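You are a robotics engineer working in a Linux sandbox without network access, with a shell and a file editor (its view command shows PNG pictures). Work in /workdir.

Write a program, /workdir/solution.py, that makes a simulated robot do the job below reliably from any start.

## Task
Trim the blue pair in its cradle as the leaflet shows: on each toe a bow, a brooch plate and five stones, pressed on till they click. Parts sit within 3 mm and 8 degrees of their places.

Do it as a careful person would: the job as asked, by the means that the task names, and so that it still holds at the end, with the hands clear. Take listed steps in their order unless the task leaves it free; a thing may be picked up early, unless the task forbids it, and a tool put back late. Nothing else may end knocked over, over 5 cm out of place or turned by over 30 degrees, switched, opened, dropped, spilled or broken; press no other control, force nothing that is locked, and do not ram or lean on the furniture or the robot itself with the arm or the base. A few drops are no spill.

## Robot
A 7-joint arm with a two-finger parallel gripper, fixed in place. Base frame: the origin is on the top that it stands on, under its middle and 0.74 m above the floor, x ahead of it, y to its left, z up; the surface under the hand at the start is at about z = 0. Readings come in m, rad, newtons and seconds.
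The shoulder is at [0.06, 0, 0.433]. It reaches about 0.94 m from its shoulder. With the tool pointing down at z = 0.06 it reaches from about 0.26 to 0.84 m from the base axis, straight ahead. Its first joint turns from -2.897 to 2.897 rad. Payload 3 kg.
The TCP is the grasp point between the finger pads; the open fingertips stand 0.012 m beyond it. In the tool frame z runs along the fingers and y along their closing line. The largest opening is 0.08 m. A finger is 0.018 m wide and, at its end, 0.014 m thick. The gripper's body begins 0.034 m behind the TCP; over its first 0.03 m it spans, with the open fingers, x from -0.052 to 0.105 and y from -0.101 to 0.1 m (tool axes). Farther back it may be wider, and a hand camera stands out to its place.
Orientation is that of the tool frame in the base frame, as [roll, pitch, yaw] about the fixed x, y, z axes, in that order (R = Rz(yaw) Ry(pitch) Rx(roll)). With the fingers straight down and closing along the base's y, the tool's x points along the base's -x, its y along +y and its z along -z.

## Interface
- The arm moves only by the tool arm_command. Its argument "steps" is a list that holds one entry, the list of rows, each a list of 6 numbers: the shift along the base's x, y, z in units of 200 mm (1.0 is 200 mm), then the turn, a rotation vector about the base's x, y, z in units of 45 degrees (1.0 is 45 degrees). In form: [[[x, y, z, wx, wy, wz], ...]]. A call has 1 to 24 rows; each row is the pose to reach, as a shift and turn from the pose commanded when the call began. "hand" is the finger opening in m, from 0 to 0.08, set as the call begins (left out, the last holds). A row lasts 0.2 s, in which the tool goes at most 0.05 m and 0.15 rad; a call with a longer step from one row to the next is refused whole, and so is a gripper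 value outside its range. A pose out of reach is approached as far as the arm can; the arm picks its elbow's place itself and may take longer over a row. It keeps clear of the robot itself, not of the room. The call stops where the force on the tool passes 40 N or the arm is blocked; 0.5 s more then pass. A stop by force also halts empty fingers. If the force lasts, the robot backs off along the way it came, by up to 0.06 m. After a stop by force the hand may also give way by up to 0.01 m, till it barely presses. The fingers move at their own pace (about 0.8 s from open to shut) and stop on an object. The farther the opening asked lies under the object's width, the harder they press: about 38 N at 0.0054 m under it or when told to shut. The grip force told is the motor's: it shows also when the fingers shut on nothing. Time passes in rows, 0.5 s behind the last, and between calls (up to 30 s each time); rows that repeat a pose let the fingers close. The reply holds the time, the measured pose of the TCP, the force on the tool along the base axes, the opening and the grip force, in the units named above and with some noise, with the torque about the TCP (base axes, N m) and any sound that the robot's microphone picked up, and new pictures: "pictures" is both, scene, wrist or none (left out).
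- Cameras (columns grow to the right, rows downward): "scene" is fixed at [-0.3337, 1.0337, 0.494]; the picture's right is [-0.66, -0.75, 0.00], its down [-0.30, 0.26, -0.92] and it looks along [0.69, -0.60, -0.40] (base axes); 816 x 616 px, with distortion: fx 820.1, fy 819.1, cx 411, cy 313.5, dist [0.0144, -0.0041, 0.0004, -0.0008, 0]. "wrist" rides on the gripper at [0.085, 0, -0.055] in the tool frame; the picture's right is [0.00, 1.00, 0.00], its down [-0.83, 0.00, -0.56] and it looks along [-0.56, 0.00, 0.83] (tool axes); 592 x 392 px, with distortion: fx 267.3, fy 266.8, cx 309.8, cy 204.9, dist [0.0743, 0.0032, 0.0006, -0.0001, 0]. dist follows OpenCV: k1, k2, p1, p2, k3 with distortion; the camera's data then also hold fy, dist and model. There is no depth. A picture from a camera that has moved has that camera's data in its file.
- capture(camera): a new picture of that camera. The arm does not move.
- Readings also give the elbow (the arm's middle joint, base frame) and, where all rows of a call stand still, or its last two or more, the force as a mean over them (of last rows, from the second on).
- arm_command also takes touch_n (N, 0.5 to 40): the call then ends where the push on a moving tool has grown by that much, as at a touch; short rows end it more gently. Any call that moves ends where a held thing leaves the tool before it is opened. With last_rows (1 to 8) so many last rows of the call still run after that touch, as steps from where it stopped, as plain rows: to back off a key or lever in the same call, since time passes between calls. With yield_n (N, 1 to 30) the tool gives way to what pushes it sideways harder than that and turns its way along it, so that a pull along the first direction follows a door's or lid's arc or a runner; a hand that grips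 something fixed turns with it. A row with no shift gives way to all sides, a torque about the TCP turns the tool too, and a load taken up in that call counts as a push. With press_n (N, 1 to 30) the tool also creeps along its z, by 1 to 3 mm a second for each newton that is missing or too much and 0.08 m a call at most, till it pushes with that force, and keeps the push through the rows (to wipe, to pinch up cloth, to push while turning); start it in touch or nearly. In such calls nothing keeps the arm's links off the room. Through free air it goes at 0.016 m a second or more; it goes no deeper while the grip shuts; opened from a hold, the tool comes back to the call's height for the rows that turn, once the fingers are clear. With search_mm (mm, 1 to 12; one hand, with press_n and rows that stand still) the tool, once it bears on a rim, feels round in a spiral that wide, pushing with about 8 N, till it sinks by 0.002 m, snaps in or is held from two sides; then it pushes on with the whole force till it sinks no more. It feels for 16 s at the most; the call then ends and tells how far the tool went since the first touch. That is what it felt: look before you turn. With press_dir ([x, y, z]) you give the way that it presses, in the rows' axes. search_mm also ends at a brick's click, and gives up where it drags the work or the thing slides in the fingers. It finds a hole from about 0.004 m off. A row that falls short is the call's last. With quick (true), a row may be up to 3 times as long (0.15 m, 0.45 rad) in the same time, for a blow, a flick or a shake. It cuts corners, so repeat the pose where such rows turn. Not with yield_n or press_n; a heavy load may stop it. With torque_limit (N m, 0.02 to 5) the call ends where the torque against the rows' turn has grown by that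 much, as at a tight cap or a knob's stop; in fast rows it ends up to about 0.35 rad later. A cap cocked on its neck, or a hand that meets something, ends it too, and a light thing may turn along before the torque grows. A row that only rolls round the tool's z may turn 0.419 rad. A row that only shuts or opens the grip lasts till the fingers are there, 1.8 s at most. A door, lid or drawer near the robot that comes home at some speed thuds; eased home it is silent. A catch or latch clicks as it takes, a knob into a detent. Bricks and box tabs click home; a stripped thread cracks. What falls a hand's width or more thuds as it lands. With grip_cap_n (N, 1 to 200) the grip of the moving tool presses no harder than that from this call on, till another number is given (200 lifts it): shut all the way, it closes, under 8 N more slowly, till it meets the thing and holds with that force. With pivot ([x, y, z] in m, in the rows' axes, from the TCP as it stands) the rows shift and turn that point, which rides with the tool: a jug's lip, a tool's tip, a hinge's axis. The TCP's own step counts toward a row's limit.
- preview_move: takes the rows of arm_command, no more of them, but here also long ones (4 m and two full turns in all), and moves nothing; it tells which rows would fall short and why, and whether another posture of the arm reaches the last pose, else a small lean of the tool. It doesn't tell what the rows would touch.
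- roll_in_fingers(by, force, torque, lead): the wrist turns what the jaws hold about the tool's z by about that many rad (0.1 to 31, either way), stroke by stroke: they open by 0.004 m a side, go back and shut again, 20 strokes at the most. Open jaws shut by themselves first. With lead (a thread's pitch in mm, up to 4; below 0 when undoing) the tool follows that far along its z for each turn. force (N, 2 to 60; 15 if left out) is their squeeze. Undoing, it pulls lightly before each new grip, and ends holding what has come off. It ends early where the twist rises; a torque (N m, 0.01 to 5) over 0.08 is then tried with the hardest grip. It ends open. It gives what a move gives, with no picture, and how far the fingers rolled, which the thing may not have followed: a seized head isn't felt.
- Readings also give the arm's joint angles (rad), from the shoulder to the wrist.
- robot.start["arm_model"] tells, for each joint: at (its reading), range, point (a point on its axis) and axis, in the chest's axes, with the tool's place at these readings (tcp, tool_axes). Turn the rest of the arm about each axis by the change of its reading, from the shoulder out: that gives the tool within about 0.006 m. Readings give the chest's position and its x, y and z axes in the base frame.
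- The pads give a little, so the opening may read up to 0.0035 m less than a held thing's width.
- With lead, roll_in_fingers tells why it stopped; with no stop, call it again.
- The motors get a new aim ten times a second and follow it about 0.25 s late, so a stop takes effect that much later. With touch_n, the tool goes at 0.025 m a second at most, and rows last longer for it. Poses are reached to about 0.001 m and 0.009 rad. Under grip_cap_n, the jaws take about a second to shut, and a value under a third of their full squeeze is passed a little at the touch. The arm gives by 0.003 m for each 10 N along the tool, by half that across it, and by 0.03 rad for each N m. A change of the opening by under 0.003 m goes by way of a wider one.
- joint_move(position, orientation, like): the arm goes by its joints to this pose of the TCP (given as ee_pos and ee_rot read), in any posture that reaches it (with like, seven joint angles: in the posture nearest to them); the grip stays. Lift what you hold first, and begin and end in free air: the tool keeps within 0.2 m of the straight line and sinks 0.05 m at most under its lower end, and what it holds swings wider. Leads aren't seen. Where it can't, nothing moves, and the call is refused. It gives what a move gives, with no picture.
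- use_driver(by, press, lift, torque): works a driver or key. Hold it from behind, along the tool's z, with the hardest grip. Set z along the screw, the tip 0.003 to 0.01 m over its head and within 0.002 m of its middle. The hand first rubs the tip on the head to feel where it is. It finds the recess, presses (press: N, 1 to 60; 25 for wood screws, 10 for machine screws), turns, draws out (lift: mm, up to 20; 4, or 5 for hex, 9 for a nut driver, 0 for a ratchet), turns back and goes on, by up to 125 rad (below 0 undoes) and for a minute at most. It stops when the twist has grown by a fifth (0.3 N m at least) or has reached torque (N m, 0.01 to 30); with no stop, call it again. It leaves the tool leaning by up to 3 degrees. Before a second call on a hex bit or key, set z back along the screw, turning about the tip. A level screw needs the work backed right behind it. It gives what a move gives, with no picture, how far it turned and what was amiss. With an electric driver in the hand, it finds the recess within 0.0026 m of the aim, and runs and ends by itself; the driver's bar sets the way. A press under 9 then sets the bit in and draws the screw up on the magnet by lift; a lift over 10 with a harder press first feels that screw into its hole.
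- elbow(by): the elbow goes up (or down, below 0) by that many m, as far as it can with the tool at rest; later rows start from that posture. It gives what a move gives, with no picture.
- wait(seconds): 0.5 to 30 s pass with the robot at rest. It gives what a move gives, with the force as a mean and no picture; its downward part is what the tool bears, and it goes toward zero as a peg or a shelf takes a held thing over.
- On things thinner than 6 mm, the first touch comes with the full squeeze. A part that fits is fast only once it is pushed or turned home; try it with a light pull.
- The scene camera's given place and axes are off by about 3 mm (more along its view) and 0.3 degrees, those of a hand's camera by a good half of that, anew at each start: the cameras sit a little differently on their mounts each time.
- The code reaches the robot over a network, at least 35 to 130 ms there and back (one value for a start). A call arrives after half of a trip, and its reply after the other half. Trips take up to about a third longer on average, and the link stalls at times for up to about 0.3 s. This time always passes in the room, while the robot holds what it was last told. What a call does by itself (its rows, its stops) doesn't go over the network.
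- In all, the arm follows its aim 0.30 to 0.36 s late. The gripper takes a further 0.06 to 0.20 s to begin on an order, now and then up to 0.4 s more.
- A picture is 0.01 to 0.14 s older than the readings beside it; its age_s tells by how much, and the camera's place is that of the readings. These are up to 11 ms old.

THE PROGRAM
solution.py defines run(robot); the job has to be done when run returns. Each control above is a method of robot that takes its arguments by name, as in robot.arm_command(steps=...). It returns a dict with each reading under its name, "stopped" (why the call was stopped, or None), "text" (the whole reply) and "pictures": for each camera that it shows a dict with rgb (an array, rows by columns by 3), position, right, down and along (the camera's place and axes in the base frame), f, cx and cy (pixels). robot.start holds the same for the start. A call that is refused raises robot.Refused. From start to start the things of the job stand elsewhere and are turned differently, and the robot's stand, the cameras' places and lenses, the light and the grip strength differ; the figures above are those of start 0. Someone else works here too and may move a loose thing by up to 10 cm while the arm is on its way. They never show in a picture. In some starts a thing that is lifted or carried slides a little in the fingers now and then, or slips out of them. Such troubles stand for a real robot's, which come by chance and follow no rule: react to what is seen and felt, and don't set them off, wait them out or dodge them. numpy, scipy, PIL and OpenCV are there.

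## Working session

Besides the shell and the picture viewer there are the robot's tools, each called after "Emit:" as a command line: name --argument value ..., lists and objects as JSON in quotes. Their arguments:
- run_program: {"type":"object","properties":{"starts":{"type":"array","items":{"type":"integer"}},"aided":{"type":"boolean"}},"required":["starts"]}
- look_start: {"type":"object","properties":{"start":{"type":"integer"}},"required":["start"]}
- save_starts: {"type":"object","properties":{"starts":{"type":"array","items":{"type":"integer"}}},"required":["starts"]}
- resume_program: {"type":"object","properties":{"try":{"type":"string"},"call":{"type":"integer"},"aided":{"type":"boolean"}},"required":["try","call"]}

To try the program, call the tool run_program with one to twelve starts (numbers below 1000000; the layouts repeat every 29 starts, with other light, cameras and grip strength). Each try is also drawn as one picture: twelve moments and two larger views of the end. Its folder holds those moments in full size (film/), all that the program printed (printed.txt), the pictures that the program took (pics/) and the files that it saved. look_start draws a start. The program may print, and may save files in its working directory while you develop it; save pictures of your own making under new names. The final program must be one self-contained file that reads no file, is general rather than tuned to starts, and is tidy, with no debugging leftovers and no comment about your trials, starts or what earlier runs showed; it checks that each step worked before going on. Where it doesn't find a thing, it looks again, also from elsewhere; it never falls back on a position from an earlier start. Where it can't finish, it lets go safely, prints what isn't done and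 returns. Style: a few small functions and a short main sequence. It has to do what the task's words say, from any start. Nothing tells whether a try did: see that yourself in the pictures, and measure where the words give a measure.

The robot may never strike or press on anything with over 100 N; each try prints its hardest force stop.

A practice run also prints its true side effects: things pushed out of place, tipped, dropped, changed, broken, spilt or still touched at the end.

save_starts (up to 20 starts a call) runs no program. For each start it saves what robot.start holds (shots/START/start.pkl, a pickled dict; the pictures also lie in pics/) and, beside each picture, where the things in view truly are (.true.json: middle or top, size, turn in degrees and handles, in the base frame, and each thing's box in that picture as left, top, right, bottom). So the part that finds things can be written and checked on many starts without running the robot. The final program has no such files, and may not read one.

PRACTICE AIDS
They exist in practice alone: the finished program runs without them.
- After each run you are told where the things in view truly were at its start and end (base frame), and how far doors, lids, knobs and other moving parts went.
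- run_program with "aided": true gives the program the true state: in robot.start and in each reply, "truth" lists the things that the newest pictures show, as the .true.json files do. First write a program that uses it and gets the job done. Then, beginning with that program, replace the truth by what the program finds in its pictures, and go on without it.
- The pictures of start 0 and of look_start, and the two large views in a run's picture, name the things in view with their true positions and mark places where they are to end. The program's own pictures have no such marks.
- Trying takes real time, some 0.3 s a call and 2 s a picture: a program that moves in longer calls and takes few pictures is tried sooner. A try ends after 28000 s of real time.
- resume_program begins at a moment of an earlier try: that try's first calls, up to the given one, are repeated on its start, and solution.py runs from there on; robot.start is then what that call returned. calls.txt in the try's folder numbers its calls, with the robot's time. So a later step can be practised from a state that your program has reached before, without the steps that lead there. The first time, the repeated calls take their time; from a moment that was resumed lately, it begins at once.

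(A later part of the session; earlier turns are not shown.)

Emit:
run_program --starts '[446,449,451,464]' --aided true

```text
start 446: the program crashed; ended at 62 s after 25 calls; force stops 0; side effects: none; picture: runs/054_start446/film.png
truly, at the start (base frame, m): shoe cradle middle [0.375, 0.22, 0.027], turned -90.0 degrees; blue left shoe middle [0.35, -0.172, 0.063], turned -78.0 degrees; blue right shoe middle [0.368, 0.0, 0.063], turned 90.0 degrees; white bow middle [0.23, 0.58, 0.024], turned -90.0 degrees; gold brooch plate middle [0.373, 0.58, 0.025], turned -90.0 degrees; white bow middle [0.298, 0.58, 0.024], turned -90.0 degrees; gold brooch plate middle [0.447, 0.58, 0.025], turned -90.0 degrees; pink stone middle [0.32, 0.463, 0.015], turned -58.0 degrees; pink stone middle [0.197, 0.385, 0.015], turned 135.0 degrees; pink stone middle [0.257, 0.38, 0.015], turned 106.0 degrees; pink stone middle [0.399, 0.457, 0.015], turned -139.0 degrees; green centre stone middle [0.379, 0.07, 0.018], turned -109.0 degrees; pink stone middle [0.447, 0.378, 0.015], turned -54.0 degrees; pink stone middle [0.455, 0.426, 0.015], turned 28.0 degrees; pink stone middle [-0.005, 0.374, 0.006], turned 93.0 degrees; pink stone middle [0.397, 0.394, 0.015], turned -111.0 degrees
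truly, at the end (base frame, m): shoe cradle middle [0.375, 0.22, 0.027], turned -90.0 degrees; blue left shoe middle [0.35, -0.172, 0.063], turned -78.0 degrees; blue right shoe middle [0.368, 0.0, 0.063], turned 90.0 degrees; white bow middle [0.23, 0.58, 0.024], turned -90.0 degrees; gold brooch plate middle [0.373, 0.58, 0.025], turned -90.0 degrees; white bow middle [0.298, 0.58, 0.024], turned -90.0 degrees; gold brooch plate middle [0.447, 0.58, 0.025], turned -90.0 degrees; pink stone middle [0.32, 0.463, 0.015], turned -58.0 degrees; pink stone middle [0.197, 0.385, 0.015], turned 135.0 degrees; pink stone middle [0.257, 0.38, 0.015], turned 106.0 degrees; pink stone middle [0.399, 0.457, 0.015], turned -139.0 degrees; green centre stone middle [0.379, 0.07, 0.018], turned -109.0 degrees; pink stone middle [0.447, 0.378, 0.015], turned -54.0 degrees; pink stone middle [0.455, 0.426, 0.015], turned 28.0 degrees; pink stone middle [-0.005, 0.374, 0.006], turned 93.0 degrees; pink stone middle [0.397, 0.394, 0.015], turned -111.0 degrees
cpu 26 calls 26
Traceback (most recent call last):
  File "solution.py", line 2070, in run
    try: _run(_tap)
         ~~~~^^^^^^
  File "solution.py", line 2000, in run
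    undone = trim(bench, steps)
  File "solution.py", line 2086, in trim
    _plant(bench, PLATE, (34, 38, 42)[int(c[1, 3] // 50) % 3], 4)
    ~~~~~~^^^^^^^^^^^^^^^^^^^^^^^^^^^^^^^^^^^^^^^^^^^^^^^^^^^^^^^
  File "solution.py", line 2079, in _plant
    arm = bench.arm; p = locate(bench, kind, pose()); pick(bench, p); rack = bench.loose(RACK)[0].place
                         ~~~~~~^^^^^^^^^^^^^^^^^^^^^
  File "solution.py", line 2040, in g
    m = show(r, *a, **k)
TypeError: <lambda>() takes 3 positional arguments but 4 were given

start 449: the program crashed; ended at 60 s after 24 calls; force stops 0; side effects: none; picture: runs/054_start449/film.png
truly, at the start (base frame, m): shoe cradle middle [0.456, -0.074, 0.027], turned -135.0 degrees; blue left shoe middle [0.279, -0.398, 0.063], turned -124.0 degrees; blue right shoe middle [0.296, -0.225, 0.063], turned 45.0 degrees; white bow middle [0.608, 0.283, 0.024], turned -135.0 degrees; gold brooch plate middle [0.709, 0.182, 0.025], turned -135.0 degrees; white bow middle [0.656, 0.235, 0.024], turned -135.0 degrees; gold brooch plate middle [0.762, 0.129, 0.025], turned -135.0 degrees; pink stone middle [0.483, 0.251, 0.015], turned 62.0 degrees; pink stone middle [0.75, 0.064, 0.015], turned 9.0 degrees; pink stone middle [0.748, 0.27, 0.015], turned 62.0 degrees; pink stone middle [0.7, -0.024, 0.015], turned 114.0 degrees; green centre stone middle [0.56, 0.144, 0.018], turned 46.0 degrees; pink stone middle [0.45, 0.213, 0.015], turned -111.0 degrees; pink stone middle [0.5, 0.209, 0.015], turned -173.0 degrees; pink stone middle [0.407, 0.185, 0.015], turned 139.0 degrees; pink stone middle [0.624, 0.137, 0.015], turned -15.0 degrees
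truly, at the end (base frame, m): shoe cradle middle [0.456, -0.074, 0.027], turned -135.0 degrees; blue right shoe middle [0.296, -0.225, 0.063], turned 45.0 degrees; white bow middle [0.608, 0.283, 0.024], turned -135.0 degrees; gold brooch plate middle [0.709, 0.182, 0.025], turned -135.0 degrees; white bow middle [0.656, 0.235, 0.024], turned -135.0 degrees; gold brooch plate middle [0.762, 0.129, 0.025], turned -135.0 degrees; pink stone middle [0.483, 0.251, 0.015], turned 62.0 degrees; pink stone middle [0.75, 0.064, 0.015], turned 9.0 degrees; pink stone middle [0.748, 0.27, 0.015], turned 62.0 degrees; green centre stone middle [0.56, 0.144, 0.018], turned 46.0 degrees; pink stone middle [0.45, 0.213, 0.015], turned -111.0 degrees; pink stone middle [0.5, 0.209, 0.015], turned -173.0 degrees; pink stone middle [0.407, 0.185, 0.015], turned 139.0 degrees; pink stone middle [0.624, 0.137, 0.015], turned -15.0 degrees; green centre stone middle [0.605, 0.045, 0.018], turned 137.0 degrees; ribbed rest middle [0.686, 0.205, 0.015], turned -135.0 degrees
cpu 25 calls 25
Traceback (most recent call last):
  File "solution.py", line 2070, in run
    try: _run(_tap)
         ~~~~^^^^^^
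  File "solution.py", line 2000, in run
    undone = trim(bench, steps)
  File "solution.py", line 2086, in trim
    _plant(bench, PLATE, (34, 38, 42)[int(c[1, 3] // 50) % 3], 4)
    ~~~~~~^^^^^^^^^^^^^^^^^^^^^^^^^^^^^^^^^^^^^^^^^^^^^^^^^^^^^^^
  File "solution.py", line 2079, in _plant
    arm = bench.arm; p = locate(bench, kind, pose()); pick(bench, p); rack = bench.loose(RACK)[0].place
                         ~~~~~~^^^^^^^^^^^^^^^^^^^^^
  File "solution.py", line 2040, in g
    m = show(r, *a, **k)
TypeError: <lambda>() takes 3 positional arguments but 4 were given

start 451: the program crashed; ended at 60 s after 24 calls; force stops 0; side effects: none; picture: runs/054_start451/film.png
truly, at the start (base frame, m): shoe cradle middle [0.375, 0.27, 0.027], turned -90.0 degrees; blue left shoe middle [0.372, -0.079, 0.063], turned 78.0 degrees; blue right shoe middle [0.368, 0.05, 0.063], turned 90.0 degrees; white bow middle [0.23, 0.63, 0.024], turned -90.0 degrees; gold brooch plate middle [0.373, 0.63, 0.025], turned -90.0 degrees; white bow middle [0.298, 0.63, 0.024], turned -90.0 degrees; gold brooch plate middle [0.447, 0.63, 0.025], turned -90.0 degrees; pink stone middle [0.18, 0.375, 0.015], turned 141.0 degrees; pink stone middle [0.069, 0.499, 0.006], turned 42.0 degrees; pink stone middle [0.216, 0.245, 0.015], turned 159.0 degrees; pink stone middle [0.16, 0.655, 0.015], turned 86.0 degrees; green centre stone middle [0.512, 0.485, 0.018], turned 59.0 degrees; pink stone middle [0.218, 0.444, 0.015], turned 94.0 degrees; pink stone middle [0.491, 0.409, 0.015], turned 141.0 degrees; pink stone middle [0.415, 0.461, 0.015], turned 29.0 degrees; pink stone middle [0.509, 0.604, 0.015], turned 123.0 degrees
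truly, at the end (base frame, m): shoe cradle middle [0.375, 0.27, 0.027], turned -90.0 degrees; blue left shoe middle [0.372, -0.079, 0.063], turned 78.0 degrees; blue right shoe middle [0.368, 0.05, 0.063], turned 90.0 degrees; white bow middle [0.23, 0.63, 0.024], turned -90.0 degrees; gold brooch plate middle [0.373, 0.63, 0.025], turned -90.0 degrees; white bow middle [0.298, 0.63, 0.024], turned -90.0 degrees; gold brooch plate middle [0.447, 0.63, 0.025], turned -90.0 degrees; pink stone middle [0.18, 0.375, 0.015], turned 141.0 degrees; pink stone middle [0.069, 0.499, 0.006], turned 42.0 degrees; pink stone middle [0.216, 0.245, 0.015], turned 159.0 degrees; pink stone middle [0.16, 0.655, 0.015], turned 86.0 degrees; green centre stone middle [0.512, 0.485, 0.018], turned 59.0 degrees; pink stone middle [0.218, 0.444, 0.015], turned 94.0 degrees; pink stone middle [0.491, 0.409, 0.015], turned 141.0 degrees; pink stone middle [0.415, 0.461, 0.015], turned 29.0 degrees; pink stone middle [0.509, 0.604, 0.015], turned 123.0 degrees
cpu 25 calls 25
Traceback (most recent call last):
  File "solution.py", line 2070, in run
    try: _run(_tap)
         ~~~~^^^^^^
  File "solution.py", line 2000, in run
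    undone = trim(bench, steps)
  File "solution.py", line 2086, in trim
    _plant(bench, PLATE, (34, 38, 42)[int(c[1, 3] // 50) % 3], 4)
    ~~~~~~^^^^^^^^^^^^^^^^^^^^^^^^^^^^^^^^^^^^^^^^^^^^^^^^^^^^^^^
  File "solution.py", line 2079, in _plant
    arm = bench.arm; p = locate(bench, kind, pose()); pick(bench, p); rack = bench.loose(RACK)[0].place
                         ~~~~~~^^^^^^^^^^^^^^^^^^^^^
  File "solution.py", line 2040, in g
    m = show(r, *a, **k)
TypeError: <lambda>() takes 3 positional arguments but 4 were given

start 464: the program crashed; ended at 61 s after 24 calls; force stops 0; side effects: none; picture: runs/054_start464/film.png
truly, at the start (base frame, m): shoe cradle middle [0.375, 0.32, 0.027], turned -90.0 degrees; blue left shoe middle [0.413, -0.08, 0.063], turned -99.0 degrees; blue right shoe middle [0.466, 0.128, 0.061], turned 78.0 degrees; white bow middle [0.23, 0.68, 0.024], turned -90.0 degrees; gold brooch plate middle [0.373, 0.68, 0.025], turned -90.0 degrees; white bow middle [0.298, 0.68, 0.024], turned -90.0 degrees; gold brooch plate middle [0.447, 0.68, 0.025], turned -90.0 degrees; pink stone middle [0.232, 0.753, 0.015], turned 139.0 degrees; pink stone middle [0.458, 0.474, 0.015], turned -8.0 degrees; pink stone middle [0.187, 0.569, 0.015], turned 10.0 degrees; pink stone middle [0.243, 0.514, 0.015], turned 94.0 degrees; green centre stone middle [0.46, 0.565, 0.018], turned 128.0 degrees; pink stone middle [0.437, 0.614, 0.015], turned 60.0 degrees; pink stone middle [0.203, 0.762, 0.015], turned -1.0 degrees; pink stone middle [0.172, 0.701, 0.015], turned 135.0 degrees; pink stone middle [0.334, 0.464, 0.015], turned -113.0 degrees
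truly, at the end (base frame, m): shoe cradle middle [0.375, 0.32, 0.027], turned -90.0 degrees; blue left shoe middle [0.413, -0.08, 0.063], turned -99.0 degrees; blue right shoe middle [0.466, 0.128, 0.061], turned 78.0 degrees; white bow middle [0.23, 0.68, 0.024], turned -90.0 degrees; gold brooch plate middle [0.373, 0.68, 0.025], turned -90.0 degrees; white bow middle [0.298, 0.68, 0.024], turned -90.0 degrees; gold brooch plate middle [0.447, 0.68, 0.025], turned -90.0 degrees; pink stone middle [0.232, 0.753, 0.015], turned 139.0 degrees; pink stone middle [0.458, 0.474, 0.015], turned -8.0 degrees; pink stone middle [0.187, 0.569, 0.015], turned 10.0 degrees; pink stone middle [0.243, 0.514, 0.015], turned 94.0 degrees; green centre stone middle [0.46, 0.565, 0.018], turned 128.0 degrees; pink stone middle [0.437, 0.614, 0.015], turned 60.0 degrees; pink stone middle [0.203, 0.762, 0.015], turned -1.0 degrees; pink stone middle [0.172, 0.701, 0.015], turned 135.0 degrees; pink stone middle [0.334, 0.464, 0.015], turned -113.0 degrees
cpu 25 calls 25
Traceback (most recent call last):
  File "solution.py", line 2070, in run
    try: _run(_tap)
         ~~~~^^^^^^
  File "solution.py", line 2000, in run
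    undone = trim(bench, steps)
  File "solution.py", line 2086, in trim
    _plant(bench, PLATE, (34, 38, 42)[int(c[1, 3] // 50) % 3], 4)
    ~~~~~~^^^^^^^^^^^^^^^^^^^^^^^^^^^^^^^^^^^^^^^^^^^^^^^^^^^^^^^
  File "solution.py", line 2079, in _plant
    arm = bench.arm; p = locate(bench, kind, pose()); pick(bench, p); rack = bench.loose(RACK)[0].place
                         ~~~~~~^^^^^^^^^^^^^^^^^^^^^
  File "solution.py", line 2040, in g
    m = show(r, *a, **k)
TypeError: <lambda>() takes 3 positional arguments but 4 were given
```

```bash
cd /workdir; for r in runs/054_*; do sed -n '/PLANTED straddle/,$p' $r/out.txt | grep -v "   fit \|take_stock\|joint_move\|elbow\|SETBACK\|verify\|seat \|recover" | cut -c1-140; echo; done
```

```text
(no output)
```

```bash
cd /workdir && grep -n "locate" dev/log.py && cat dev/b.sh && tail -5 solution.py && ls runs | tail -15
```

```text
53:_trace('locate', lambda r, b, k: (k.name, _six(r.place)))
cd /workdir; cat src/[a-z]_*.py "$@" > solution.py; python3 -m py_compile solution.py && python3 -m pyflakes solution.py 2>/dev/null; rm -rf __pycache__
    _plant(bench, PLATE, (34, 38, 42)[int(c[1, 3] // 50) % 3], 4)
    def get(bench, attempt):
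        fetch(bench, PLATE, raised(c, 70)); check_load(bench.arm); set_down(bench)
    globals()['ATTEMPTS'] = 2
    return [str(persist(bench, get))]
048_start462
048_start463
048_start464
048_start465
049_start458
050_start464
051_start457
052_start457
053_start446
053_start449
053_start452
054_start446
054_start449
054_start451
054_start464
```

```bash
cd /workdir && cat dev/plant2.py && cat dev/log.py
```

```text
# ---- dev: planted mishaps
def make_room(*a): pass
def _plant(bench, kind, y0, yaw0):
    arm = bench.arm; p = locate(bench, kind, pose()); pick(bench, p); rack = bench.loose(RACK)[0].place
    x = apply(inv(rack), p.place[:3, 3])[0]
    opts = [(abs(dx) / 10, rack @ pose(x + dx, y, 8, yaw + yaw0) @ inv(p.local), arm.width + 10) for y in (-y0, y0) for dx in (-60, -30, 0, 30, 60) for yaw in range(0, 360, kind.symmetry) if abs(x + dx) < 110]
    h, _ = bench.choose(bench.ranked(opts, 0.5, 30, loaded=True), 'plant'); bench.go(h); let_go(bench); arm.rise(40); _say('PLANTED straddle', _six(p.place))
    for t in bench.loose(kind): t.score = 1 if t is p else 0.4
def trim(bench, steps):
    c = bench.loose(CRADLE)[0].place
    _plant(bench, PLATE, (34, 38, 42)[int(c[1, 3] // 50) % 3], 4)
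    def get(bench, attempt):
        fetch(bench, PLATE, raised(c, 70)); check_load(bench.arm); set_down(bench)
    globals()['ATTEMPTS'] = 2
    return [str(persist(bench, get))]


# ---- dev logging
import warnings as _w; _w.simplefilter('ignore')
import pickle as _pk, sys as _sys, time as _time, functools as _ft
_out = None; _tap = None
def _say(*a):
    _out.write(f"[{len(_tap.log)-1} {_tap.log[-1][2].get('t', 0):.0f}] " + ' '.join(str(x) for x in a) + '\n'); _out.flush()
def _six(p): return np.round(np.r_[p[:3, 3], angles(p)], 1).tolist()
class _Tap:
    def __init__(s, robot):
        s._r = robot; s.start = robot.start; s.Refused = robot.Refused; s.log = [('start', {}, s._slim(robot.start))]; s.n = 0
    @staticmethod
    def _slim(r):
        r = dict(r); P = r.get('pictures') or {}
        r['pictures'] = {k: dict(p, rgb=cv2.imencode('.png', p['rgb'])[1]) for k, p in P.items()}
        if 'truth' in r: r['text'] = '\n'.join(l for l in r['text'].split('\n') if not l.startswith('truth'))
        return r
    def __getattr__(s, name):
        def call(**kw):
            r = getattr(s._r, name)(**kw); s.log.append((name, kw, s._slim(r)))
            if name == 'arm_command':
                x = [l[:110] for l in r['text'].split('\n') if l.startswith(('heard', 'the tool went', 'out of reach'))]
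                if r['stopped'] or x or 'press_n' in kw: _say('    .', (r['stopped'] or '')[:70], x, 'z', round(1000 * r['ee_pos'][2], 1), 'F', r['wrist_force'], 'w', r['grip_width'])
            elif name == 'preview_move' and 'fall short' in r['text']: _say('    preview', r['text'][:100].replace('\n', ' '))
            elif name in ('joint_move', 'elbow'): _say('   ', name, s.log[-2][2].get('joint angles'), r['joint angles'])
            return r
        return call
def _trace(name, show):
    f = globals()[name]
    @_ft.wraps(f)
    def g(*a, **k):
        t = _time.process_time()
        try: r = f(*a, **k)
        except Setback as e:
            if not getattr(e, 'said', 0): _say('SETBACK in', name, e); e.said = 1
            raise
        m = show(r, *a, **k)
        if m is not None: _say(name, m, f'({_time.process_time()-t:.0f}s)' if _time.process_time() - t > 2 else '')
        return r
    globals()[name] = g
def _things(b, *a): return '; '.join(f'{t.kind.name[:5]} {np.round(t.place[:3,3]).astype(int).tolist()} {heading(t.place):.0f} s{t.score:.2f}' for t in b.things[1:] if t.parent is None and t.score > 0.36)
_depth = [0]
_fit = fit
def fit(shape, place, views, slack, *a, **k):
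    r = _fit(shape, place, views, slack, *a, **k); who = _sys._getframe(1).f_code.co_name
    _tap.log[-1][1].setdefault('fits', []).append((who, shape.astype(np.float32), place, r[0], r[1], views[-1].eye))
    if who not in ('sightings', 'examine_small', 'best_fit', 'fit_toppled', '<listcomp>', '<genexpr>'): _say('   fit', who, _six(inv(place) @ r[0]), f'q{r[1]:.2f}')
    return r
_trace('take_stock', lambda r, b, v: _things(b))
_trace('calibrate', lambda r, b: _six(b.arm.mount))
_trace('sightings', lambda r, *a: [(t.kind.name[:5], np.round(t.middle, 1).tolist(), round(tilt(t.place)), round(float(t.score), 2)) for t in r])
_trace('locate', lambda r, b, k: (k.name, _six(r.place)))
_trace('pick', lambda r, b, p, s=None: (_six(inv(p.local)), 'w', round(b.arm.width, 1), 'polar', np.round(b.arm.polar(b.arm.place)).tolist(), 'grip', b.arm.reply['grip_force']))
_trace('check_load', lambda r, a: ('SLID', _six(inv(a.load.local))) if r else None)
for _n in ('verify_shoe', 'verify_trimming'): _trace(_n, lambda r, b, p, s: 'FAILED' if r is None else _six(inv(s.host.part.place) @ r))
_trace('set_down', lambda r, b: _six(b.arm.place))
_trace('seat', lambda r, b, s: (_six(s), 'hand', _six(b.arm.place), 'twist', round(b.arm.wrist)))
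_trace('do_step', lambda r, b, s, a: 'DONE %d %s' % (sum(x.part is not None for x in s), b.things and [x.name for x in s if x.part][-1]))
_off = lambda b, p: np.round((inv(b.loose(CRADLE)[0].place)[:3, :3] @ (p.place - due_place(b, p))[:3, 3])[:2], 1).tolist()
_trace('set_true', lambda r, b, p, l: (p.kind.name, round(float(askew(b, p)), 1), _off(b, p), 'F', b.arm.force.tolist())); _trace('straighten', lambda r, b, P, l, m, a: ([round(float(askew(b, p)), 1) for p in P], [_off(b, p) for p in P[2:]])); _trace('push_home', lambda r, b, s: (s.kind.name, b.arm.clicks))
_trace('hemmed_in', lambda r, b, s, h: _six(s.place) if r else None); _trace('explore', lambda r, b, a: 'DONE'); _trace('recover', lambda r, b: ''); _trace('survey', lambda r, b, **k: None)
_run = run
def run(robot):
    global _out, _tap
    _out = open('out.txt', 'w'); _tap = _Tap(robot)
    globals()['print'] = lambda *a: _say('PRINT', *a) if str(a[0]).startswith('Setback') else _sys.stdout.write(' '.join(map(str, a))[:70] + '\n')
    try: _run(_tap)
    finally:
        _pk.dump(_tap.log, open('tap.pkl', 'wb')); print('cpu', round(_time.process_time()), 'calls', len(_tap.log))
_trace('best_fit', lambda r, v, k, g: (np.round(r[0][:3, 3], 1).tolist(), 'tilt', round(tilt(r[0])), f'q{r[1]:.2f}')); _trace('face_is_right', lambda r, v, k, p: None if r and len(v) == 1 else (bool(r), len(v))); _trace('nudge_out', lambda r, b, p: _six(b.arm.place))
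```

```bash
cd /workdir && sed -i "s/_trace('locate', lambda r, b, k: /_trace('locate', lambda r, b, k, s: /" dev/log.py && grep -n "^def \(locate\|pick\|check_load\|verify_shoe\|verify_trimming\|set_down\|seat\|do_step\|set_true\|straighten\|push_home\|hemmed_in\|explore\|recover\|survey\|best_fit\|face_is_right\|nudge_out\|take_stock\|calibrate\|sightings\|grounded\)(" src/*.py && sh dev/b.sh dev/log.py dev/plant2.py && grep -n "def grounded" -A25 solution.py
```

```text
src/f_find.py:99:def take_stock(bench, views):
src/f_find.py:125:def survey(bench, closely=False):
src/f_find.py:134:def calibrate(bench):
src/f_find.py:156:def explore(bench, attempt):
src/f_find.py:174:def sightings(bench, view, kinds, point, reach):
src/f_find.py:243:def best_fit(views, kind, guesses):
src/f_find.py:250:def face_is_right(views, kind, place):
src/f_find.py:264:def grounded(bench, kind, place):
src/f_find.py:388:def locate(bench, kind, site):
src/g_handle.py:130:def check_load(arm):
src/g_handle.py:175:def pick(bench, part, site=None):
src/g_handle.py:192:def set_true(bench, part, lift):
src/g_handle.py:224:def set_down(bench):
src/g_handle.py:268:def nudge_out(bench, part):
src/g_handle.py:322:def push_home(bench, stone):
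src/g_handle.py:335:def seat(bench, site):
src/h_main.py:44:def hemmed_in(bench, stone, shoes):
src/h_main.py:113:def verify_shoe(bench, shoe, step):
src/h_main.py:124:def verify_trimming(bench, part, step):
src/h_main.py:141:def do_step(bench, steps, attempt):
src/h_main.py:159:def straighten(bench, parts, lift, limit, attempt):
src/h_main.py:183:def recover(bench):
1264:def grounded(bench, kind, place):
1265-    """A fitted pose, let down a little if the part would float above what is under it."""
1266-    gap = [point[2] - bench.floor(point) for point in apply(place, skin(kind.solid, 5))]
1267-    return raised(place, -np.clip(min((one for one in gap if one > -2), default=0), 0, 3))
1268-
1269-
1270-def lies_plainly(bench, part):
1271-    """Whether the latest picture shows a bow or plate level, face up and propped on nothing."""
1272-    floors = map(bench.floor, apply(part.place, part.kind.shape[::4, :3]))
1273-    return (part.score > 1.55 and max(floors) < part.place[2, 3] + 1
1274-            and face_is_right([bench.arm.view()], part.kind, part.place))
1275-
1276-
1277-def blank_out(views, things):
1278-    for view, thing in product(views, things):
1279-        for corners in apply(thing.place, thing.kind.corners):
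1280-            view.hide(corners)
1281-
1282-
1283-def examine_flat(bench, lead):
1284-    """Like examine_small; a bow or plate that does not lie plainly is looked at from all round."""
1285-    kind, found = lead.kind, examine_small(bench, lead)
1286-    if found and lies_plainly(bench, found[0]):
1287-        return found
1288-    ground = pose(*lead.middle[:2], max(bench.floor(lead.middle), lead.middle[2] - 24))
1289-    for guesses, slant, steepest in ((leaning_guesses, 12, 50), (edgewise_guesses, 35, 180)):
```

Emit:
run_program --starts '[446,449,451,464]' --aided true

```text
start 446: the program crashed; ended at 102 s after 49 calls; force stops 0; side effects: brooch r is still touched; picture: runs/055_start446/film.png
truly, at the start (base frame, m): shoe cradle middle [0.375, 0.22, 0.027], turned -90.0 degrees; blue left shoe middle [0.35, -0.172, 0.063], turned -78.0 degrees; blue right shoe middle [0.368, 0.0, 0.063], turned 90.0 degrees; white bow middle [0.23, 0.58, 0.024], turned -90.0 degrees; gold brooch plate middle [0.373, 0.58, 0.025], turned -90.0 degrees; white bow middle [0.298, 0.58, 0.024], turned -90.0 degrees; gold brooch plate middle [0.447, 0.58, 0.025], turned -90.0 degrees; pink stone middle [0.32, 0.463, 0.015], turned -58.0 degrees; pink stone middle [0.197, 0.385, 0.015], turned 135.0 degrees; pink stone middle [0.257, 0.38, 0.015], turned 106.0 degrees; pink stone middle [0.399, 0.457, 0.015], turned -139.0 degrees; green centre stone middle [0.379, 0.07, 0.018], turned -109.0 degrees; pink stone middle [0.447, 0.378, 0.015], turned -54.0 degrees; pink stone middle [0.455, 0.426, 0.015], turned 28.0 degrees; pink stone middle [-0.005, 0.374, 0.006], turned 93.0 degrees; pink stone middle [0.397, 0.394, 0.015], turned -111.0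 degrees
truly, at the end (base frame, m): shoe cradle middle [0.375, 0.22, 0.027], turned -90.0 degrees; blue left shoe middle [0.35, -0.172, 0.063], turned -78.0 degrees; blue right shoe middle [0.368, 0.0, 0.063], turned 90.0 degrees; white bow middle [0.23, 0.58, 0.024], turned -90.0 degrees; gold brooch plate middle [0.374, 0.617, 0.015], turned 4.0 degrees; white bow middle [0.298, 0.58, 0.024], turned -90.0 degrees; gold brooch plate middle [0.447, 0.58, 0.051], turned -89.0 degrees; pink stone middle [0.32, 0.463, 0.015], turned -58.0 degrees; pink stone middle [0.197, 0.385, 0.015], turned 135.0 degrees; pink stone middle [0.257, 0.38, 0.015], turned 106.0 degrees; pink stone middle [0.399, 0.457, 0.015], turned -139.0 degrees; green centre stone middle [0.379, 0.07, 0.018], turned -109.0 degrees; pink stone middle [0.447, 0.378, 0.015], turned -54.0 degrees; pink stone middle [0.455, 0.426, 0.015], turned 28.0 degrees; pink stone middle [-0.005, 0.374, 0.006], turned 93.0 degrees; pink stone middle [0.397, 0.394, 0.015], turned -111.0 degrees
cpu 26 calls 50
Traceback (most recent call last):
  File "solution.py", line 2070, in run
    try: _run(_tap)
         ~~~~^^^^^^
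  File "solution.py", line 2000, in run
    undone = trim(bench, steps)
  File "solution.py", line 2090, in trim
    return [str(persist(bench, get))]
                ~~~~~~~^^^^^^^^^^^^
  File "solution.py", line 1971, in persist
    action(bench, *arguments, attempt)
    ~~~~~~^^^^^^^^^^^^^^^^^^^^^^^^^^^^
  File "solution.py", line 2088, in get
    fetch(bench, PLATE, raised(c, 70)); check_load(bench.arm); set_down(bench)
                                        ~~~~~~~~~~^^^^^^^^^^^
  File "solution.py", line 2036, in g
    try: r = f(*a, **k)
             ~^^^^^^^^^
  File "solution.py", line 1548, in check_load
    local = see_load(arm)
  File "solution.py", line 1537, in see_load
    near, far = (fit(moved(part.kind.shape, inv(pivot)), seeming @ pivot, [arm.view(blanked=False)],
    ^^^^^^^^^
  File "solution.py", line 1537, in <genexpr>
    near, far = (fit(moved(part.kind.shape, inv(pivot)), seeming @ pivot, [arm.view(blanked=False)],
                                                                           ~~~~~~~~^^^^^^^^^^^^^^^
  File "solution.py", line 667, in view
    view = View(self.reply['pictures']['wrist'], self.place @ self.mount)
                ~~~~~~~~~~~~~~~~~~~~~~^^^^^^^^^
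KeyError: 'wrist'

start 449: the program crashed; ended at 113 s after 52 calls; force stops 0; side effects: brooch r is still touched; picture: runs/055_start449/film.png
truly, at the start (base frame, m): shoe cradle middle [0.456, -0.074, 0.027], turned -135.0 degrees; blue left shoe middle [0.279, -0.398, 0.063], turned -124.0 degrees; blue right shoe middle [0.296, -0.225, 0.063], turned 45.0 degrees; white bow middle [0.608, 0.283, 0.024], turned -135.0 degrees; gold brooch plate middle [0.709, 0.182, 0.025], turned -135.0 degrees; white bow middle [0.656, 0.235, 0.024], turned -135.0 degrees; gold brooch plate middle [0.762, 0.129, 0.025], turned -135.0 degrees; pink stone middle [0.483, 0.251, 0.015], turned 62.0 degrees; pink stone middle [0.75, 0.064, 0.015], turned 9.0 degrees; pink stone middle [0.748, 0.27, 0.015], turned 62.0 degrees; pink stone middle [0.7, -0.024, 0.015], turned 114.0 degrees; green centre stone middle [0.56, 0.144, 0.018], turned 46.0 degrees; pink stone middle [0.45, 0.213, 0.015], turned -111.0 degrees; pink stone middle [0.5, 0.209, 0.015], turned -173.0 degrees; pink stone middle [0.407, 0.185, 0.015], turned 139.0 degrees; pink stone middle [0.624, 0.137, 0.015], turned -15.0 degrees
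truly, at the end (base frame, m): shoe cradle middle [0.456, -0.074, 0.027], turned -135.0 degrees; blue left shoe middle [0.279, -0.398, 0.063], turned -124.0 degrees; blue right shoe middle [0.296, -0.225, 0.063], turned 45.0 degrees; white bow middle [0.608, 0.283, 0.024], turned -135.0 degrees; gold brooch plate middle [0.736, 0.208, 0.015], turned -41.0 degrees; white bow middle [0.656, 0.235, 0.024], turned -135.0 degrees; gold brooch plate middle [0.76, 0.129, 0.051], turned -135.0 degrees; pink stone middle [0.483, 0.251, 0.015], turned 62.0 degrees; pink stone middle [0.75, 0.064, 0.015], turned 9.0 degrees; pink stone middle [0.748, 0.27, 0.015], turned 62.0 degrees; green centre stone middle [0.56, 0.144, 0.018], turned 46.0 degrees; pink stone middle [0.45, 0.213, 0.015], turned -111.0 degrees; pink stone middle [0.5, 0.209, 0.015], turned -173.0 degrees; pink stone middle [0.407, 0.185, 0.015], turned 139.0 degrees; pink stone middle [0.624, 0.137, 0.015], turned -15.0 degrees; green centre stone middle [0.605, 0.045, 0.018], turned 137.0 degrees
cpu 26 calls 53
Traceback (most recent call last):
  File "solution.py", line 2070, in run
    try: _run(_tap)
         ~~~~^^^^^^
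  File "solution.py", line 2000, in run
    undone = trim(bench, steps)
  File "solution.py", line 2090, in trim
    return [str(persist(bench, get))]
                ~~~~~~~^^^^^^^^^^^^
  File "solution.py", line 1971, in persist
    action(bench, *arguments, attempt)
    ~~~~~~^^^^^^^^^^^^^^^^^^^^^^^^^^^^
  File "solution.py", line 2088, in get
    fetch(bench, PLATE, raised(c, 70)); check_load(bench.arm); set_down(bench)
                                        ~~~~~~~~~~^^^^^^^^^^^
  File "solution.py", line 2036, in g
    try: r = f(*a, **k)
             ~^^^^^^^^^
  File "solution.py", line 1548, in check_load
    local = see_load(arm)
  File "solution.py", line 1537, in see_load
    near, far = (fit(moved(part.kind.shape, inv(pivot)), seeming @ pivot, [arm.view(blanked=False)],
    ^^^^^^^^^
  File "solution.py", line 1537, in <genexpr>
    near, far = (fit(moved(part.kind.shape, inv(pivot)), seeming @ pivot, [arm.view(blanked=False)],
                                                                           ~~~~~~~~^^^^^^^^^^^^^^^
  File "solution.py", line 667, in view
    view = View(self.reply['pictures']['wrist'], self.place @ self.mount)
                ~~~~~~~~~~~~~~~~~~~~~~^^^^^^^^^
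KeyError: 'wrist'

start 451: the program crashed; ended at 112 s after 51 calls; force stops 0; side effects: brooch r is still touched; picture: runs/055_start451/film.png
truly, at the start (base frame, m): shoe cradle middle [0.375, 0.27, 0.027], turned -90.0 degrees; blue left shoe middle [0.372, -0.079, 0.063], turned 78.0 degrees; blue right shoe middle [0.368, 0.05, 0.063], turned 90.0 degrees; white bow middle [0.23, 0.63, 0.024], turned -90.0 degrees; gold brooch plate middle [0.373, 0.63, 0.025], turned -90.0 degrees; white bow middle [0.298, 0.63, 0.024], turned -90.0 degrees; gold brooch plate middle [0.447, 0.63, 0.025], turned -90.0 degrees; pink stone middle [0.18, 0.375, 0.015], turned 141.0 degrees; pink stone middle [0.069, 0.499, 0.006], turned 42.0 degrees; pink stone middle [0.216, 0.245, 0.015], turned 159.0 degrees; pink stone middle [0.16, 0.655, 0.015], turned 86.0 degrees; green centre stone middle [0.512, 0.485, 0.018], turned 59.0 degrees; pink stone middle [0.218, 0.444, 0.015], turned 94.0 degrees; pink stone middle [0.491, 0.409, 0.015], turned 141.0 degrees; pink stone middle [0.415, 0.461, 0.015], turned 29.0 degrees; pink stone middle [0.509, 0.604, 0.015], turned 123.0 degrees
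truly, at the end (base frame, m): shoe cradle middle [0.375, 0.27, 0.027], turned -90.0 degrees; blue left shoe middle [0.372, -0.079, 0.063], turned 78.0 degrees; blue right shoe middle [0.368, 0.05, 0.063], turned 90.0 degrees; white bow middle [0.23, 0.63, 0.024], turned -90.0 degrees; gold brooch plate middle [0.372, 0.671, 0.015], turned 4.0 degrees; white bow middle [0.298, 0.63, 0.024], turned -90.0 degrees; gold brooch plate middle [0.446, 0.629, 0.049], turned -91.0 degrees; pink stone middle [0.18, 0.375, 0.015], turned 141.0 degrees; pink stone middle [0.069, 0.499, 0.006], turned 42.0 degrees; pink stone middle [0.216, 0.245, 0.015], turned 159.0 degrees; pink stone middle [0.16, 0.655, 0.015], turned 86.0 degrees; pink stone middle [0.218, 0.444, 0.015], turned 94.0 degrees; pink stone middle [0.415, 0.461, 0.015], turned 29.0 degrees; pink stone middle [0.509, 0.604, 0.015], turned 123.0 degrees; green centre stone middle [0.268, 0.557, 0.018], turned -171.0 degrees; ribbed rest middle [0.34, 0.63, 0.015], turned -90.0 degrees
cpu 26 calls 52
Traceback (most recent call last):
  File "solution.py", line 2070, in run
    try: _run(_tap)
         ~~~~^^^^^^
  File "solution.py", line 2000, in run
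    undone = trim(bench, steps)
  File "solution.py", line 2090, in trim
    return [str(persist(bench, get))]
                ~~~~~~~^^^^^^^^^^^^
  File "solution.py", line 1971, in persist
    action(bench, *arguments, attempt)
    ~~~~~~^^^^^^^^^^^^^^^^^^^^^^^^^^^^
  File "solution.py", line 2088, in get
    fetch(bench, PLATE, raised(c, 70)); check_load(bench.arm); set_down(bench)
                                        ~~~~~~~~~~^^^^^^^^^^^
  File "solution.py", line 2036, in g
    try: r = f(*a, **k)
             ~^^^^^^^^^
  File "solution.py", line 1548, in check_load
    local = see_load(arm)
  File "solution.py", line 1537, in see_load
    near, far = (fit(moved(part.kind.shape, inv(pivot)), seeming @ pivot, [arm.view(blanked=False)],
    ^^^^^^^^^
  File "solution.py", line 1537, in <genexpr>
    near, far = (fit(moved(part.kind.shape, inv(pivot)), seeming @ pivot, [arm.view(blanked=False)],
                                                                           ~~~~~~~~^^^^^^^^^^^^^^^
  File "solution.py", line 667, in view
    view = View(self.reply['pictures']['wrist'], self.place @ self.mount)
                ~~~~~~~~~~~~~~~~~~~~~~^^^^^^^^^
KeyError: 'wrist'

start 464: the program crashed; ended at 104 s after 51 calls; force stops 0; side effects: brooch r is still touched; picture: runs/055_start464/film.png
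truly, at the start (base frame, m): shoe cradle middle [0.375, 0.32, 0.027], turned -90.0 degrees; blue left shoe middle [0.413, -0.08, 0.063], turned -99.0 degrees; blue right shoe middle [0.466, 0.128, 0.061], turned 78.0 degrees; white bow middle [0.23, 0.68, 0.024], turned -90.0 degrees; gold brooch plate middle [0.373, 0.68, 0.025], turned -90.0 degrees; white bow middle [0.298, 0.68, 0.024], turned -90.0 degrees; gold brooch plate middle [0.447, 0.68, 0.025], turned -90.0 degrees; pink stone middle [0.232, 0.753, 0.015], turned 139.0 degrees; pink stone middle [0.458, 0.474, 0.015], turned -8.0 degrees; pink stone middle [0.187, 0.569, 0.015], turned 10.0 degrees; pink stone middle [0.243, 0.514, 0.015], turned 94.0 degrees; green centre stone middle [0.46, 0.565, 0.018], turned 128.0 degrees; pink stone middle [0.437, 0.614, 0.015], turned 60.0 degrees; pink stone middle [0.203, 0.762, 0.015], turned -1.0 degrees; pink stone middle [0.172, 0.701, 0.015], turned 135.0 degrees; pink stone middle [0.334, 0.464, 0.015], turned -113.0 degrees
truly, at the end (base frame, m): shoe cradle middle [0.375, 0.32, 0.027], turned -90.0 degrees; blue left shoe middle [0.413, -0.08, 0.063], turned -99.0 degrees; blue right shoe middle [0.466, 0.128, 0.061], turned 78.0 degrees; white bow middle [0.23, 0.68, 0.024], turned -90.0 degrees; gold brooch plate middle [0.371, 0.643, 0.015], turned 4.0 degrees; white bow middle [0.298, 0.68, 0.024], turned -90.0 degrees; gold brooch plate middle [0.446, 0.68, 0.049], turned -90.0 degrees; pink stone middle [0.232, 0.753, 0.015], turned 139.0 degrees; pink stone middle [0.458, 0.474, 0.015], turned -8.0 degrees; pink stone middle [0.187, 0.569, 0.015], turned 10.0 degrees; pink stone middle [0.243, 0.514, 0.015], turned 94.0 degrees;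 green centre stone middle [0.46, 0.565, 0.018], turned 128.0 degrees; pink stone middle [0.437, 0.614, 0.015], turned 60.0 degrees; pink stone middle [0.203, 0.762, 0.015], turned -1.0 degrees; pink stone middle [0.172, 0.701, 0.015], turned 135.0 degrees; pink stone middle [0.334, 0.464, 0.015], turned -113.0 degrees
cpu 26 calls 52
Traceback (most recent call last):
  File "solution.py", line 2070, in run
    try: _run(_tap)
         ~~~~^^^^^^
  File "solution.py", line 2000, in run
    undone = trim(bench, steps)
  File "solution.py", line 2090, in trim
    return [str(persist(bench, get))]
                ~~~~~~~^^^^^^^^^^^^
  File "solution.py", line 1971, in persist
    action(bench, *arguments, attempt)
    ~~~~~~^^^^^^^^^^^^^^^^^^^^^^^^^^^^
  File "solution.py", line 2088, in get
    fetch(bench, PLATE, raised(c, 70)); check_load(bench.arm); set_down(bench)
                                        ~~~~~~~~~~^^^^^^^^^^^
  File "solution.py", line 2036, in g
    try: r = f(*a, **k)
             ~^^^^^^^^^
  File "solution.py", line 1548, in check_load
    local = see_load(arm)
  File "solution.py", line 1537, in see_load
    near, far = (fit(moved(part.kind.shape, inv(pivot)), seeming @ pivot, [arm.view(blanked=False)],
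    ^^^^^^^^^
  File "solution.py", line 1537, in <genexpr>
    near, far = (fit(moved(part.kind.shape, inv(pivot)), seeming @ pivot, [arm.view(blanked=False)],
                                                                           ~~~~~~~~^^^^^^^^^^^^^^^
  File "solution.py", line 667, in view
    view = View(self.reply['pictures']['wrist'], self.place @ self.mount)
                ~~~~~~~~~~~~~~~~~~~~~~^^^^^^^^^
KeyError: 'wrist'
```

```bash
cd /workdir && sed -n 95,400p src/g_handle.py
```

```text
    """(cost, hand pose, opening) of the ways to grip a part; one that has failed costs more."""
    fallen, options = part.toppled and part.kind not in SHOES, []
    grips = righting_grips(bench, part) if fallen else plain_grips(bench, part, site)
    for cost, hand, width in grips:
        failures = sum(np.abs((hand - other)[:3] * (15, 15, 15, 1)).max() < 2.5
                       for other in bench.failed)
        options += [(cost + tilt(hand) / 5 + 4 * failures + haste, hand, min(width + slack, 80))
                    for slack, haste in ((15, 0), (7, 2))]
    return options


def let_go(bench):
    """Open the fingers, and leave what they held where it is."""
    arm = bench.arm
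    arm.open_up()
    arm.load.hand_to(None)
    arm.load = None


def see_load(arm):
    """How the held part sits in the hand's frame by the latest picture."""
    part = arm.load
    seeming = part.place @ arm.load_bias
    grip = inv(seeming) @ arm.place
    pivot = pose(*grip[:3, 3], heading(grip))
    roll = 3 if part.kind in SHOES else 0.5
    slack = (0.6, 1, 3) if part.kind in STONES else (3, 1, 3, 1, 4, roll)
    near, far = (fit(moved(part.kind.shape, inv(pivot)), seeming @ pivot, [arm.view(blanked=False)],
                     slack, reach) for reach in (1.5, 5))
    place, quality = far if far[1] > near[1] + 0.1 else near
    if quality < 0.3:
        raise Setback(f'the {part.kind.name} is not between the fingers as it should be')
    return inv(arm.place) @ place @ inv(pivot) @ inv(arm.load_bias)


def check_load(arm):
    """Follow the held part if it has slid since it was gripped; tells whether it has."""
    part = arm.load
    local = see_load(arm)
    points = part.kind.shape[:, :3]
    slid = norm(apply(local, points) - apply(part.local, points), axis=1).mean()
    if slid > 0.7 + part.kind.radius / 80 or abs(angles(inv(part.local) @ local)[2]) > 1.5:
        part.local = local
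    return part.local is local


def close_on(arm, kind, hand):
    """Go down round a part and shut the fingers on it."""
    opening = arm.width
    if not arm.feel_to(hand, 4, stride=2 if arm.contorted else 4):
        arm.ease()
        if arm.place[2, 3] > hand[2, 3] + 2:
            raise Setback(f'the fingers met something above the {kind.name}')
        hand = raised(hand, max(0, arm.place[2, 3] + 1 - hand[2, 3]))
    arm.home_in(hand, weights=(0, 0, 1.3), tries=6)
    arm.grip(0, picture=True)
    if not 4 < opening - arm.width < 20:
        arm.grip(min(opening, 80))
        raise Setback(f'the fingers did not close on the {kind.name}')


def take_hold(bench, part, site=None):
    """Grip a part where it is; gives the pose that the hand aimed at."""
    arm, kind = bench.arm, part.kind
    ranked = bench.ranked(pick_options(bench, part, site), least=0.3, ample=5, ignored=[part])
    hand, opening = bench.choose(ranked, f'grip the {kind.name}')
    hindrance = min(bench.relief()(apply(hand, bench.moving_points(opening)))[1], 60)
    margin = 12 + 0.25 * kind.radius + 8 * (kind is GREEN_STONE or bool(part.parent))
    hover = (above if kind in SHOES else raised)(hand, max(margin, hindrance))
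    in_sight = kind in SHOES and not part.toppled
    bench.failed.append(hand)
    bench.go(hover, opening, picture=in_sight)
    if in_sight and fit(kind.shape, part.place, [arm.view()], (2, 2, 1, 1), 4)[1] < 0.3:
        raise Setback(f'the {kind.name} is not where it was')
    arm.home_in(hover)
    close_on(arm, kind, hand)
    bench.failed.pop()
    return hand


def pick(bench, part, site=None):
    arm, hand = bench.arm, take_hold(bench, part, site)
    grip, miss = inv(part.place) @ hand, inv(arm.place) @ hand
    part.local = pose(miss[0, 3], 0, miss[2, 3], pitch=angles(miss)[1]) @ inv(grip)
    part.parent, arm.load, arm.load_bias = arm, part, pose()
    if tilt(part.place) < 20 and not makeshift(grip):
        arm.load_bias = inv(part.local) @ see_load(arm)
    arm.travel(straight(arm.aim, above(arm.aim, 25), 10))


def due_place(bench, part):
    """Where a bow or plate belongs: square on a shoe that stands in the middle of its play."""
    cradle, place = bench.loose(CRADLE)[0].place, part.place @ pose(yaw=-askew(bench, part))
    post = min((cradle @ slot for slot in SHOE_SLOTS), key=lambda post: apart(post, place))
    return frame(place[:3, :3], (*post[:2, 3], place[2, 3]))


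def set_true(bench, part, lift):
    """Lift a bow or plate a little on its post and take it to its due place, with the shoe."""
    arm, due = bench.arm, due_place(bench, part)
    take_hold(bench, part)
    hand = raised(due, lift) @ inv(part.place) @ arm.aim
    arm.follow(straight(arm.aim, hand) + [hand] * 2)
    arm.home_in(hand, tries=1)
    arm.open_up()
    note_on_post(part, due)
    arm.rise(40)


def free_spots(bench):
    """The ways to stand the held part on the mat as upright as can be, with room for a new grip."""
    arm, part, mat = bench.arm, bench.arm.load, bench.loose(MAT)[0].place
    points, middle = bench.moving_points(), apply(inv(arm.place), part.middle)
    border, dislike_of_way = (5, 0.03) if part.kind in SHOES else (25, 0.005)
    lean, options = uprighting_lean(part.kind, part.local), []
    for yaw in range(0, 360, 30):
        hand = pose(yaw=yaw, pitch=lean)
        hand[:3, 3] = *-apply(hand, middle)[:2], MAT_TOP + 3 - apply(hand, points)[:, 2].min()
        reach = np.abs(apply(hand, np.vstack(arm.load_parts()))[:, :2]).max(0) + border
        for spot in plan_grid(mat, (190, 486) - reach, 28).reshape(-1, 3):
            there = pose(*spot, heading(mat)) @ hand
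            cost = abs(polar(there)[1] - 470) / 40 + dislike_of_way * apart(there, arm.place)
            options.append((cost, there, arm.width + 10))
    for option in bench.ranked(options, 1.5, 30, loaded=True):
        new_grip = option[1] @ part.local @ part.kind.holds[0][1] @ grip_at(0)
        if part.kind not in SHOES or any(bench.ranked([(0, new_grip, 65)], 8, 10)):
            yield option


def set_down(bench):
    arm, part = bench.arm, bench.arm.load
    hand, _ = bench.choose(free_spots(bench), f'set the {part.kind.name} down')
    bench.go(raised(hand, 12))
    arm.feel_to(raised(hand, -8), 2)
    let_go(bench)
    arm.rise(40)
    yaw = heading(part.place) if tilt(part.place) < 45 else 0
    part.local = pose(*part.place[:2, 3], MAT_TOP, yaw)


def ways_out(bench, part):
    """(cost, yaw, length) of the straight ways that would bring a part into the open."""
    clearance, cradle = bench.gauge([part], 40), bench.loose(CRADLE)[0]
    for yaw in heading(cradle.place) + np.arange(0, 360, 5):
        for length in range(30, 160, 15):
            way = apply(pose(*part.middle, yaw), np.outer(range(0, length + 1, 5), (1, 0, 0)))
            if clearance(way[-1] + np.outer(range(0, 50, 5), (0, 0, 1)))[1] > 30:
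                squeeze = max(0, part.kind.radius - clearance(way)[1])
                yield length / 10 + squeeze + 20 * (bench.floor(way[-1]) < MAT_TOP), yaw, length
                break


def strokes(bench, part):
    """(cost, first pose, last pose) of pushes along those ways with the shut fingers."""
    points = apply(part.place, skin(part.kind.solid, 3))
    attitudes = [(0, 0), (180, 0), *product((90, -90, 86, 94, -86, -94), (0, 7, -7))]
    for cost, yaw, length in ways_out(bench, part):
        way = pose(*part.middle[:2], points[:, 2].max(), yaw)
        rear = apply(inv(way), points)[:, 0].min()
        for side, depth, (turn, roll) in product((0, 4, -4, 8, -8), (3, 6, 10), attitudes):
            hand = pose(rear - (15 if turn % 180 else 9), side, TIP - depth, turn, roll=roll)
            yield (cost + (abs(side) + abs(roll) - depth) / 2,
                   way @ pose(-5) @ hand, way @ pose(length) @ hand)


def free_strokes(bench, part):
    clearance, points = bench.gauge([part], 3), bench.moving_points(2)
    for cost, first, last in sorted(strokes(bench, part), key=itemgetter(0)):
        path = chain([first, raised(first, 25)], (blend(last, first, k / 6) for k in range(6)))
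        if all(not overreach(hand) and clearance(apply(hand, points))[0] > 1 for hand in path):
            yield cost, first, last


def nudge_out(bench, part):
    """Push a small part from where the hand cannot grip it."""
    arm = bench.arm
    first, last = bench.choose(free_strokes(bench, part), f'get at the {part.kind.name}')
    bench.go(raised(first, 70), 2)
    arm.home_in(raised(first, 70))
    if not (arm.feel_to(first, 3, stride=4) and arm.feel_to(last, 5, stride=4)):
        raise Setback(f'the fingers met something as they pushed the {part.kind.name}')
    arm.rise(70)
    part.local = pose(*(last - first)[:2, 3]) @ part.local


def lodge(arm, kind, hand):
    """Lower a shoe between its pegs and into its socket, feeling about if it bears beside them."""
    for nudge in NUDGES:
        if any(nudge):
            arm.rise(hand[2, 3] + kind.travel + 3 - arm.aim[2, 3])
            arm.travel([raised(hand @ pose(*nudge), kind.travel + 3)])
        arm.feel_to(raised(hand @ pose(*nudge), -5), 2)
        if arm.place[2, 3] < hand[2, 3] + 3:
            return
    raise Setback(f'the {kind.name} did not go into the cradle')


def press_on(arm, kind, hand):
    """Go down onto post or pin and push. If the part bears beside it, try anew, then feel round."""
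    def proud():
        return arm.place[2, 3] - hand[2, 3]

    def home():
        return arm.clicks > clicks if kind in STONES else proud() < 1.5

    def perched():
        return proud() > kind.travel - 2.5 and not home()

    clicks = arm.clicks
    arm.feel_to(raised(hand, -6), 2.5)
    for _ in range(3):
        if perched():
            arm.travel([raised(hand, proud() + 3)])
            arm.feel_to(raised(hand, -6), 2.5)
    if not home():
        arm.press(5)
    if perched():
        arm.press(10, search_mm=3)
    if not home():
        arm.press(kind.push)
    if not home():
        arm.ease()
        raise Setback(f'the {kind.name} did not go home')
    if norm(arm.force) > 9:
        arm.ease(keep=4)


def push_home(bench, stone):
    """Press on a stone that sits on its pin or post, with the tips of the shut fingers."""
    arm, kind = bench.arm, stone.kind
    options = [(abs(x), stone.place @ turn @ pose(x, 0, kind.height + TIP + 1), 2)
               for turn, x in product(kind.turns, (0, 6, -6))]
    ranked = bench.ranked(options, least=0.3, ample=5, ignored=[stone])
    hand, opening = bench.choose(ranked, f'press on the {kind.name}')
    bench.go(raised(hand, 12), opening)
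    arm.feel_to(raised(hand, -5), 2.5)
    arm.press(kind.push)
    arm.rise(40)


def seat(bench, site):
    """Bring the held part to its site, press it home and let go."""
    arm, kind = bench.arm, bench.arm.load.kind
    for _ in range(3):
        ranked = seat_options(bench, arm.load, inv(arm.load.local), site, arm.width)
        hand, _ = bench.choose(ranked, f'seat the {kind.name}')
        hover = raised(hand, kind.travel + 6)
        bench.go(hover, picture=True)
        if not check_load(arm):
            break
    arm.home_in(hover)
    (lodge if kind in SHOES else press_on)(arm, kind, hand)
    let_go(bench)
```

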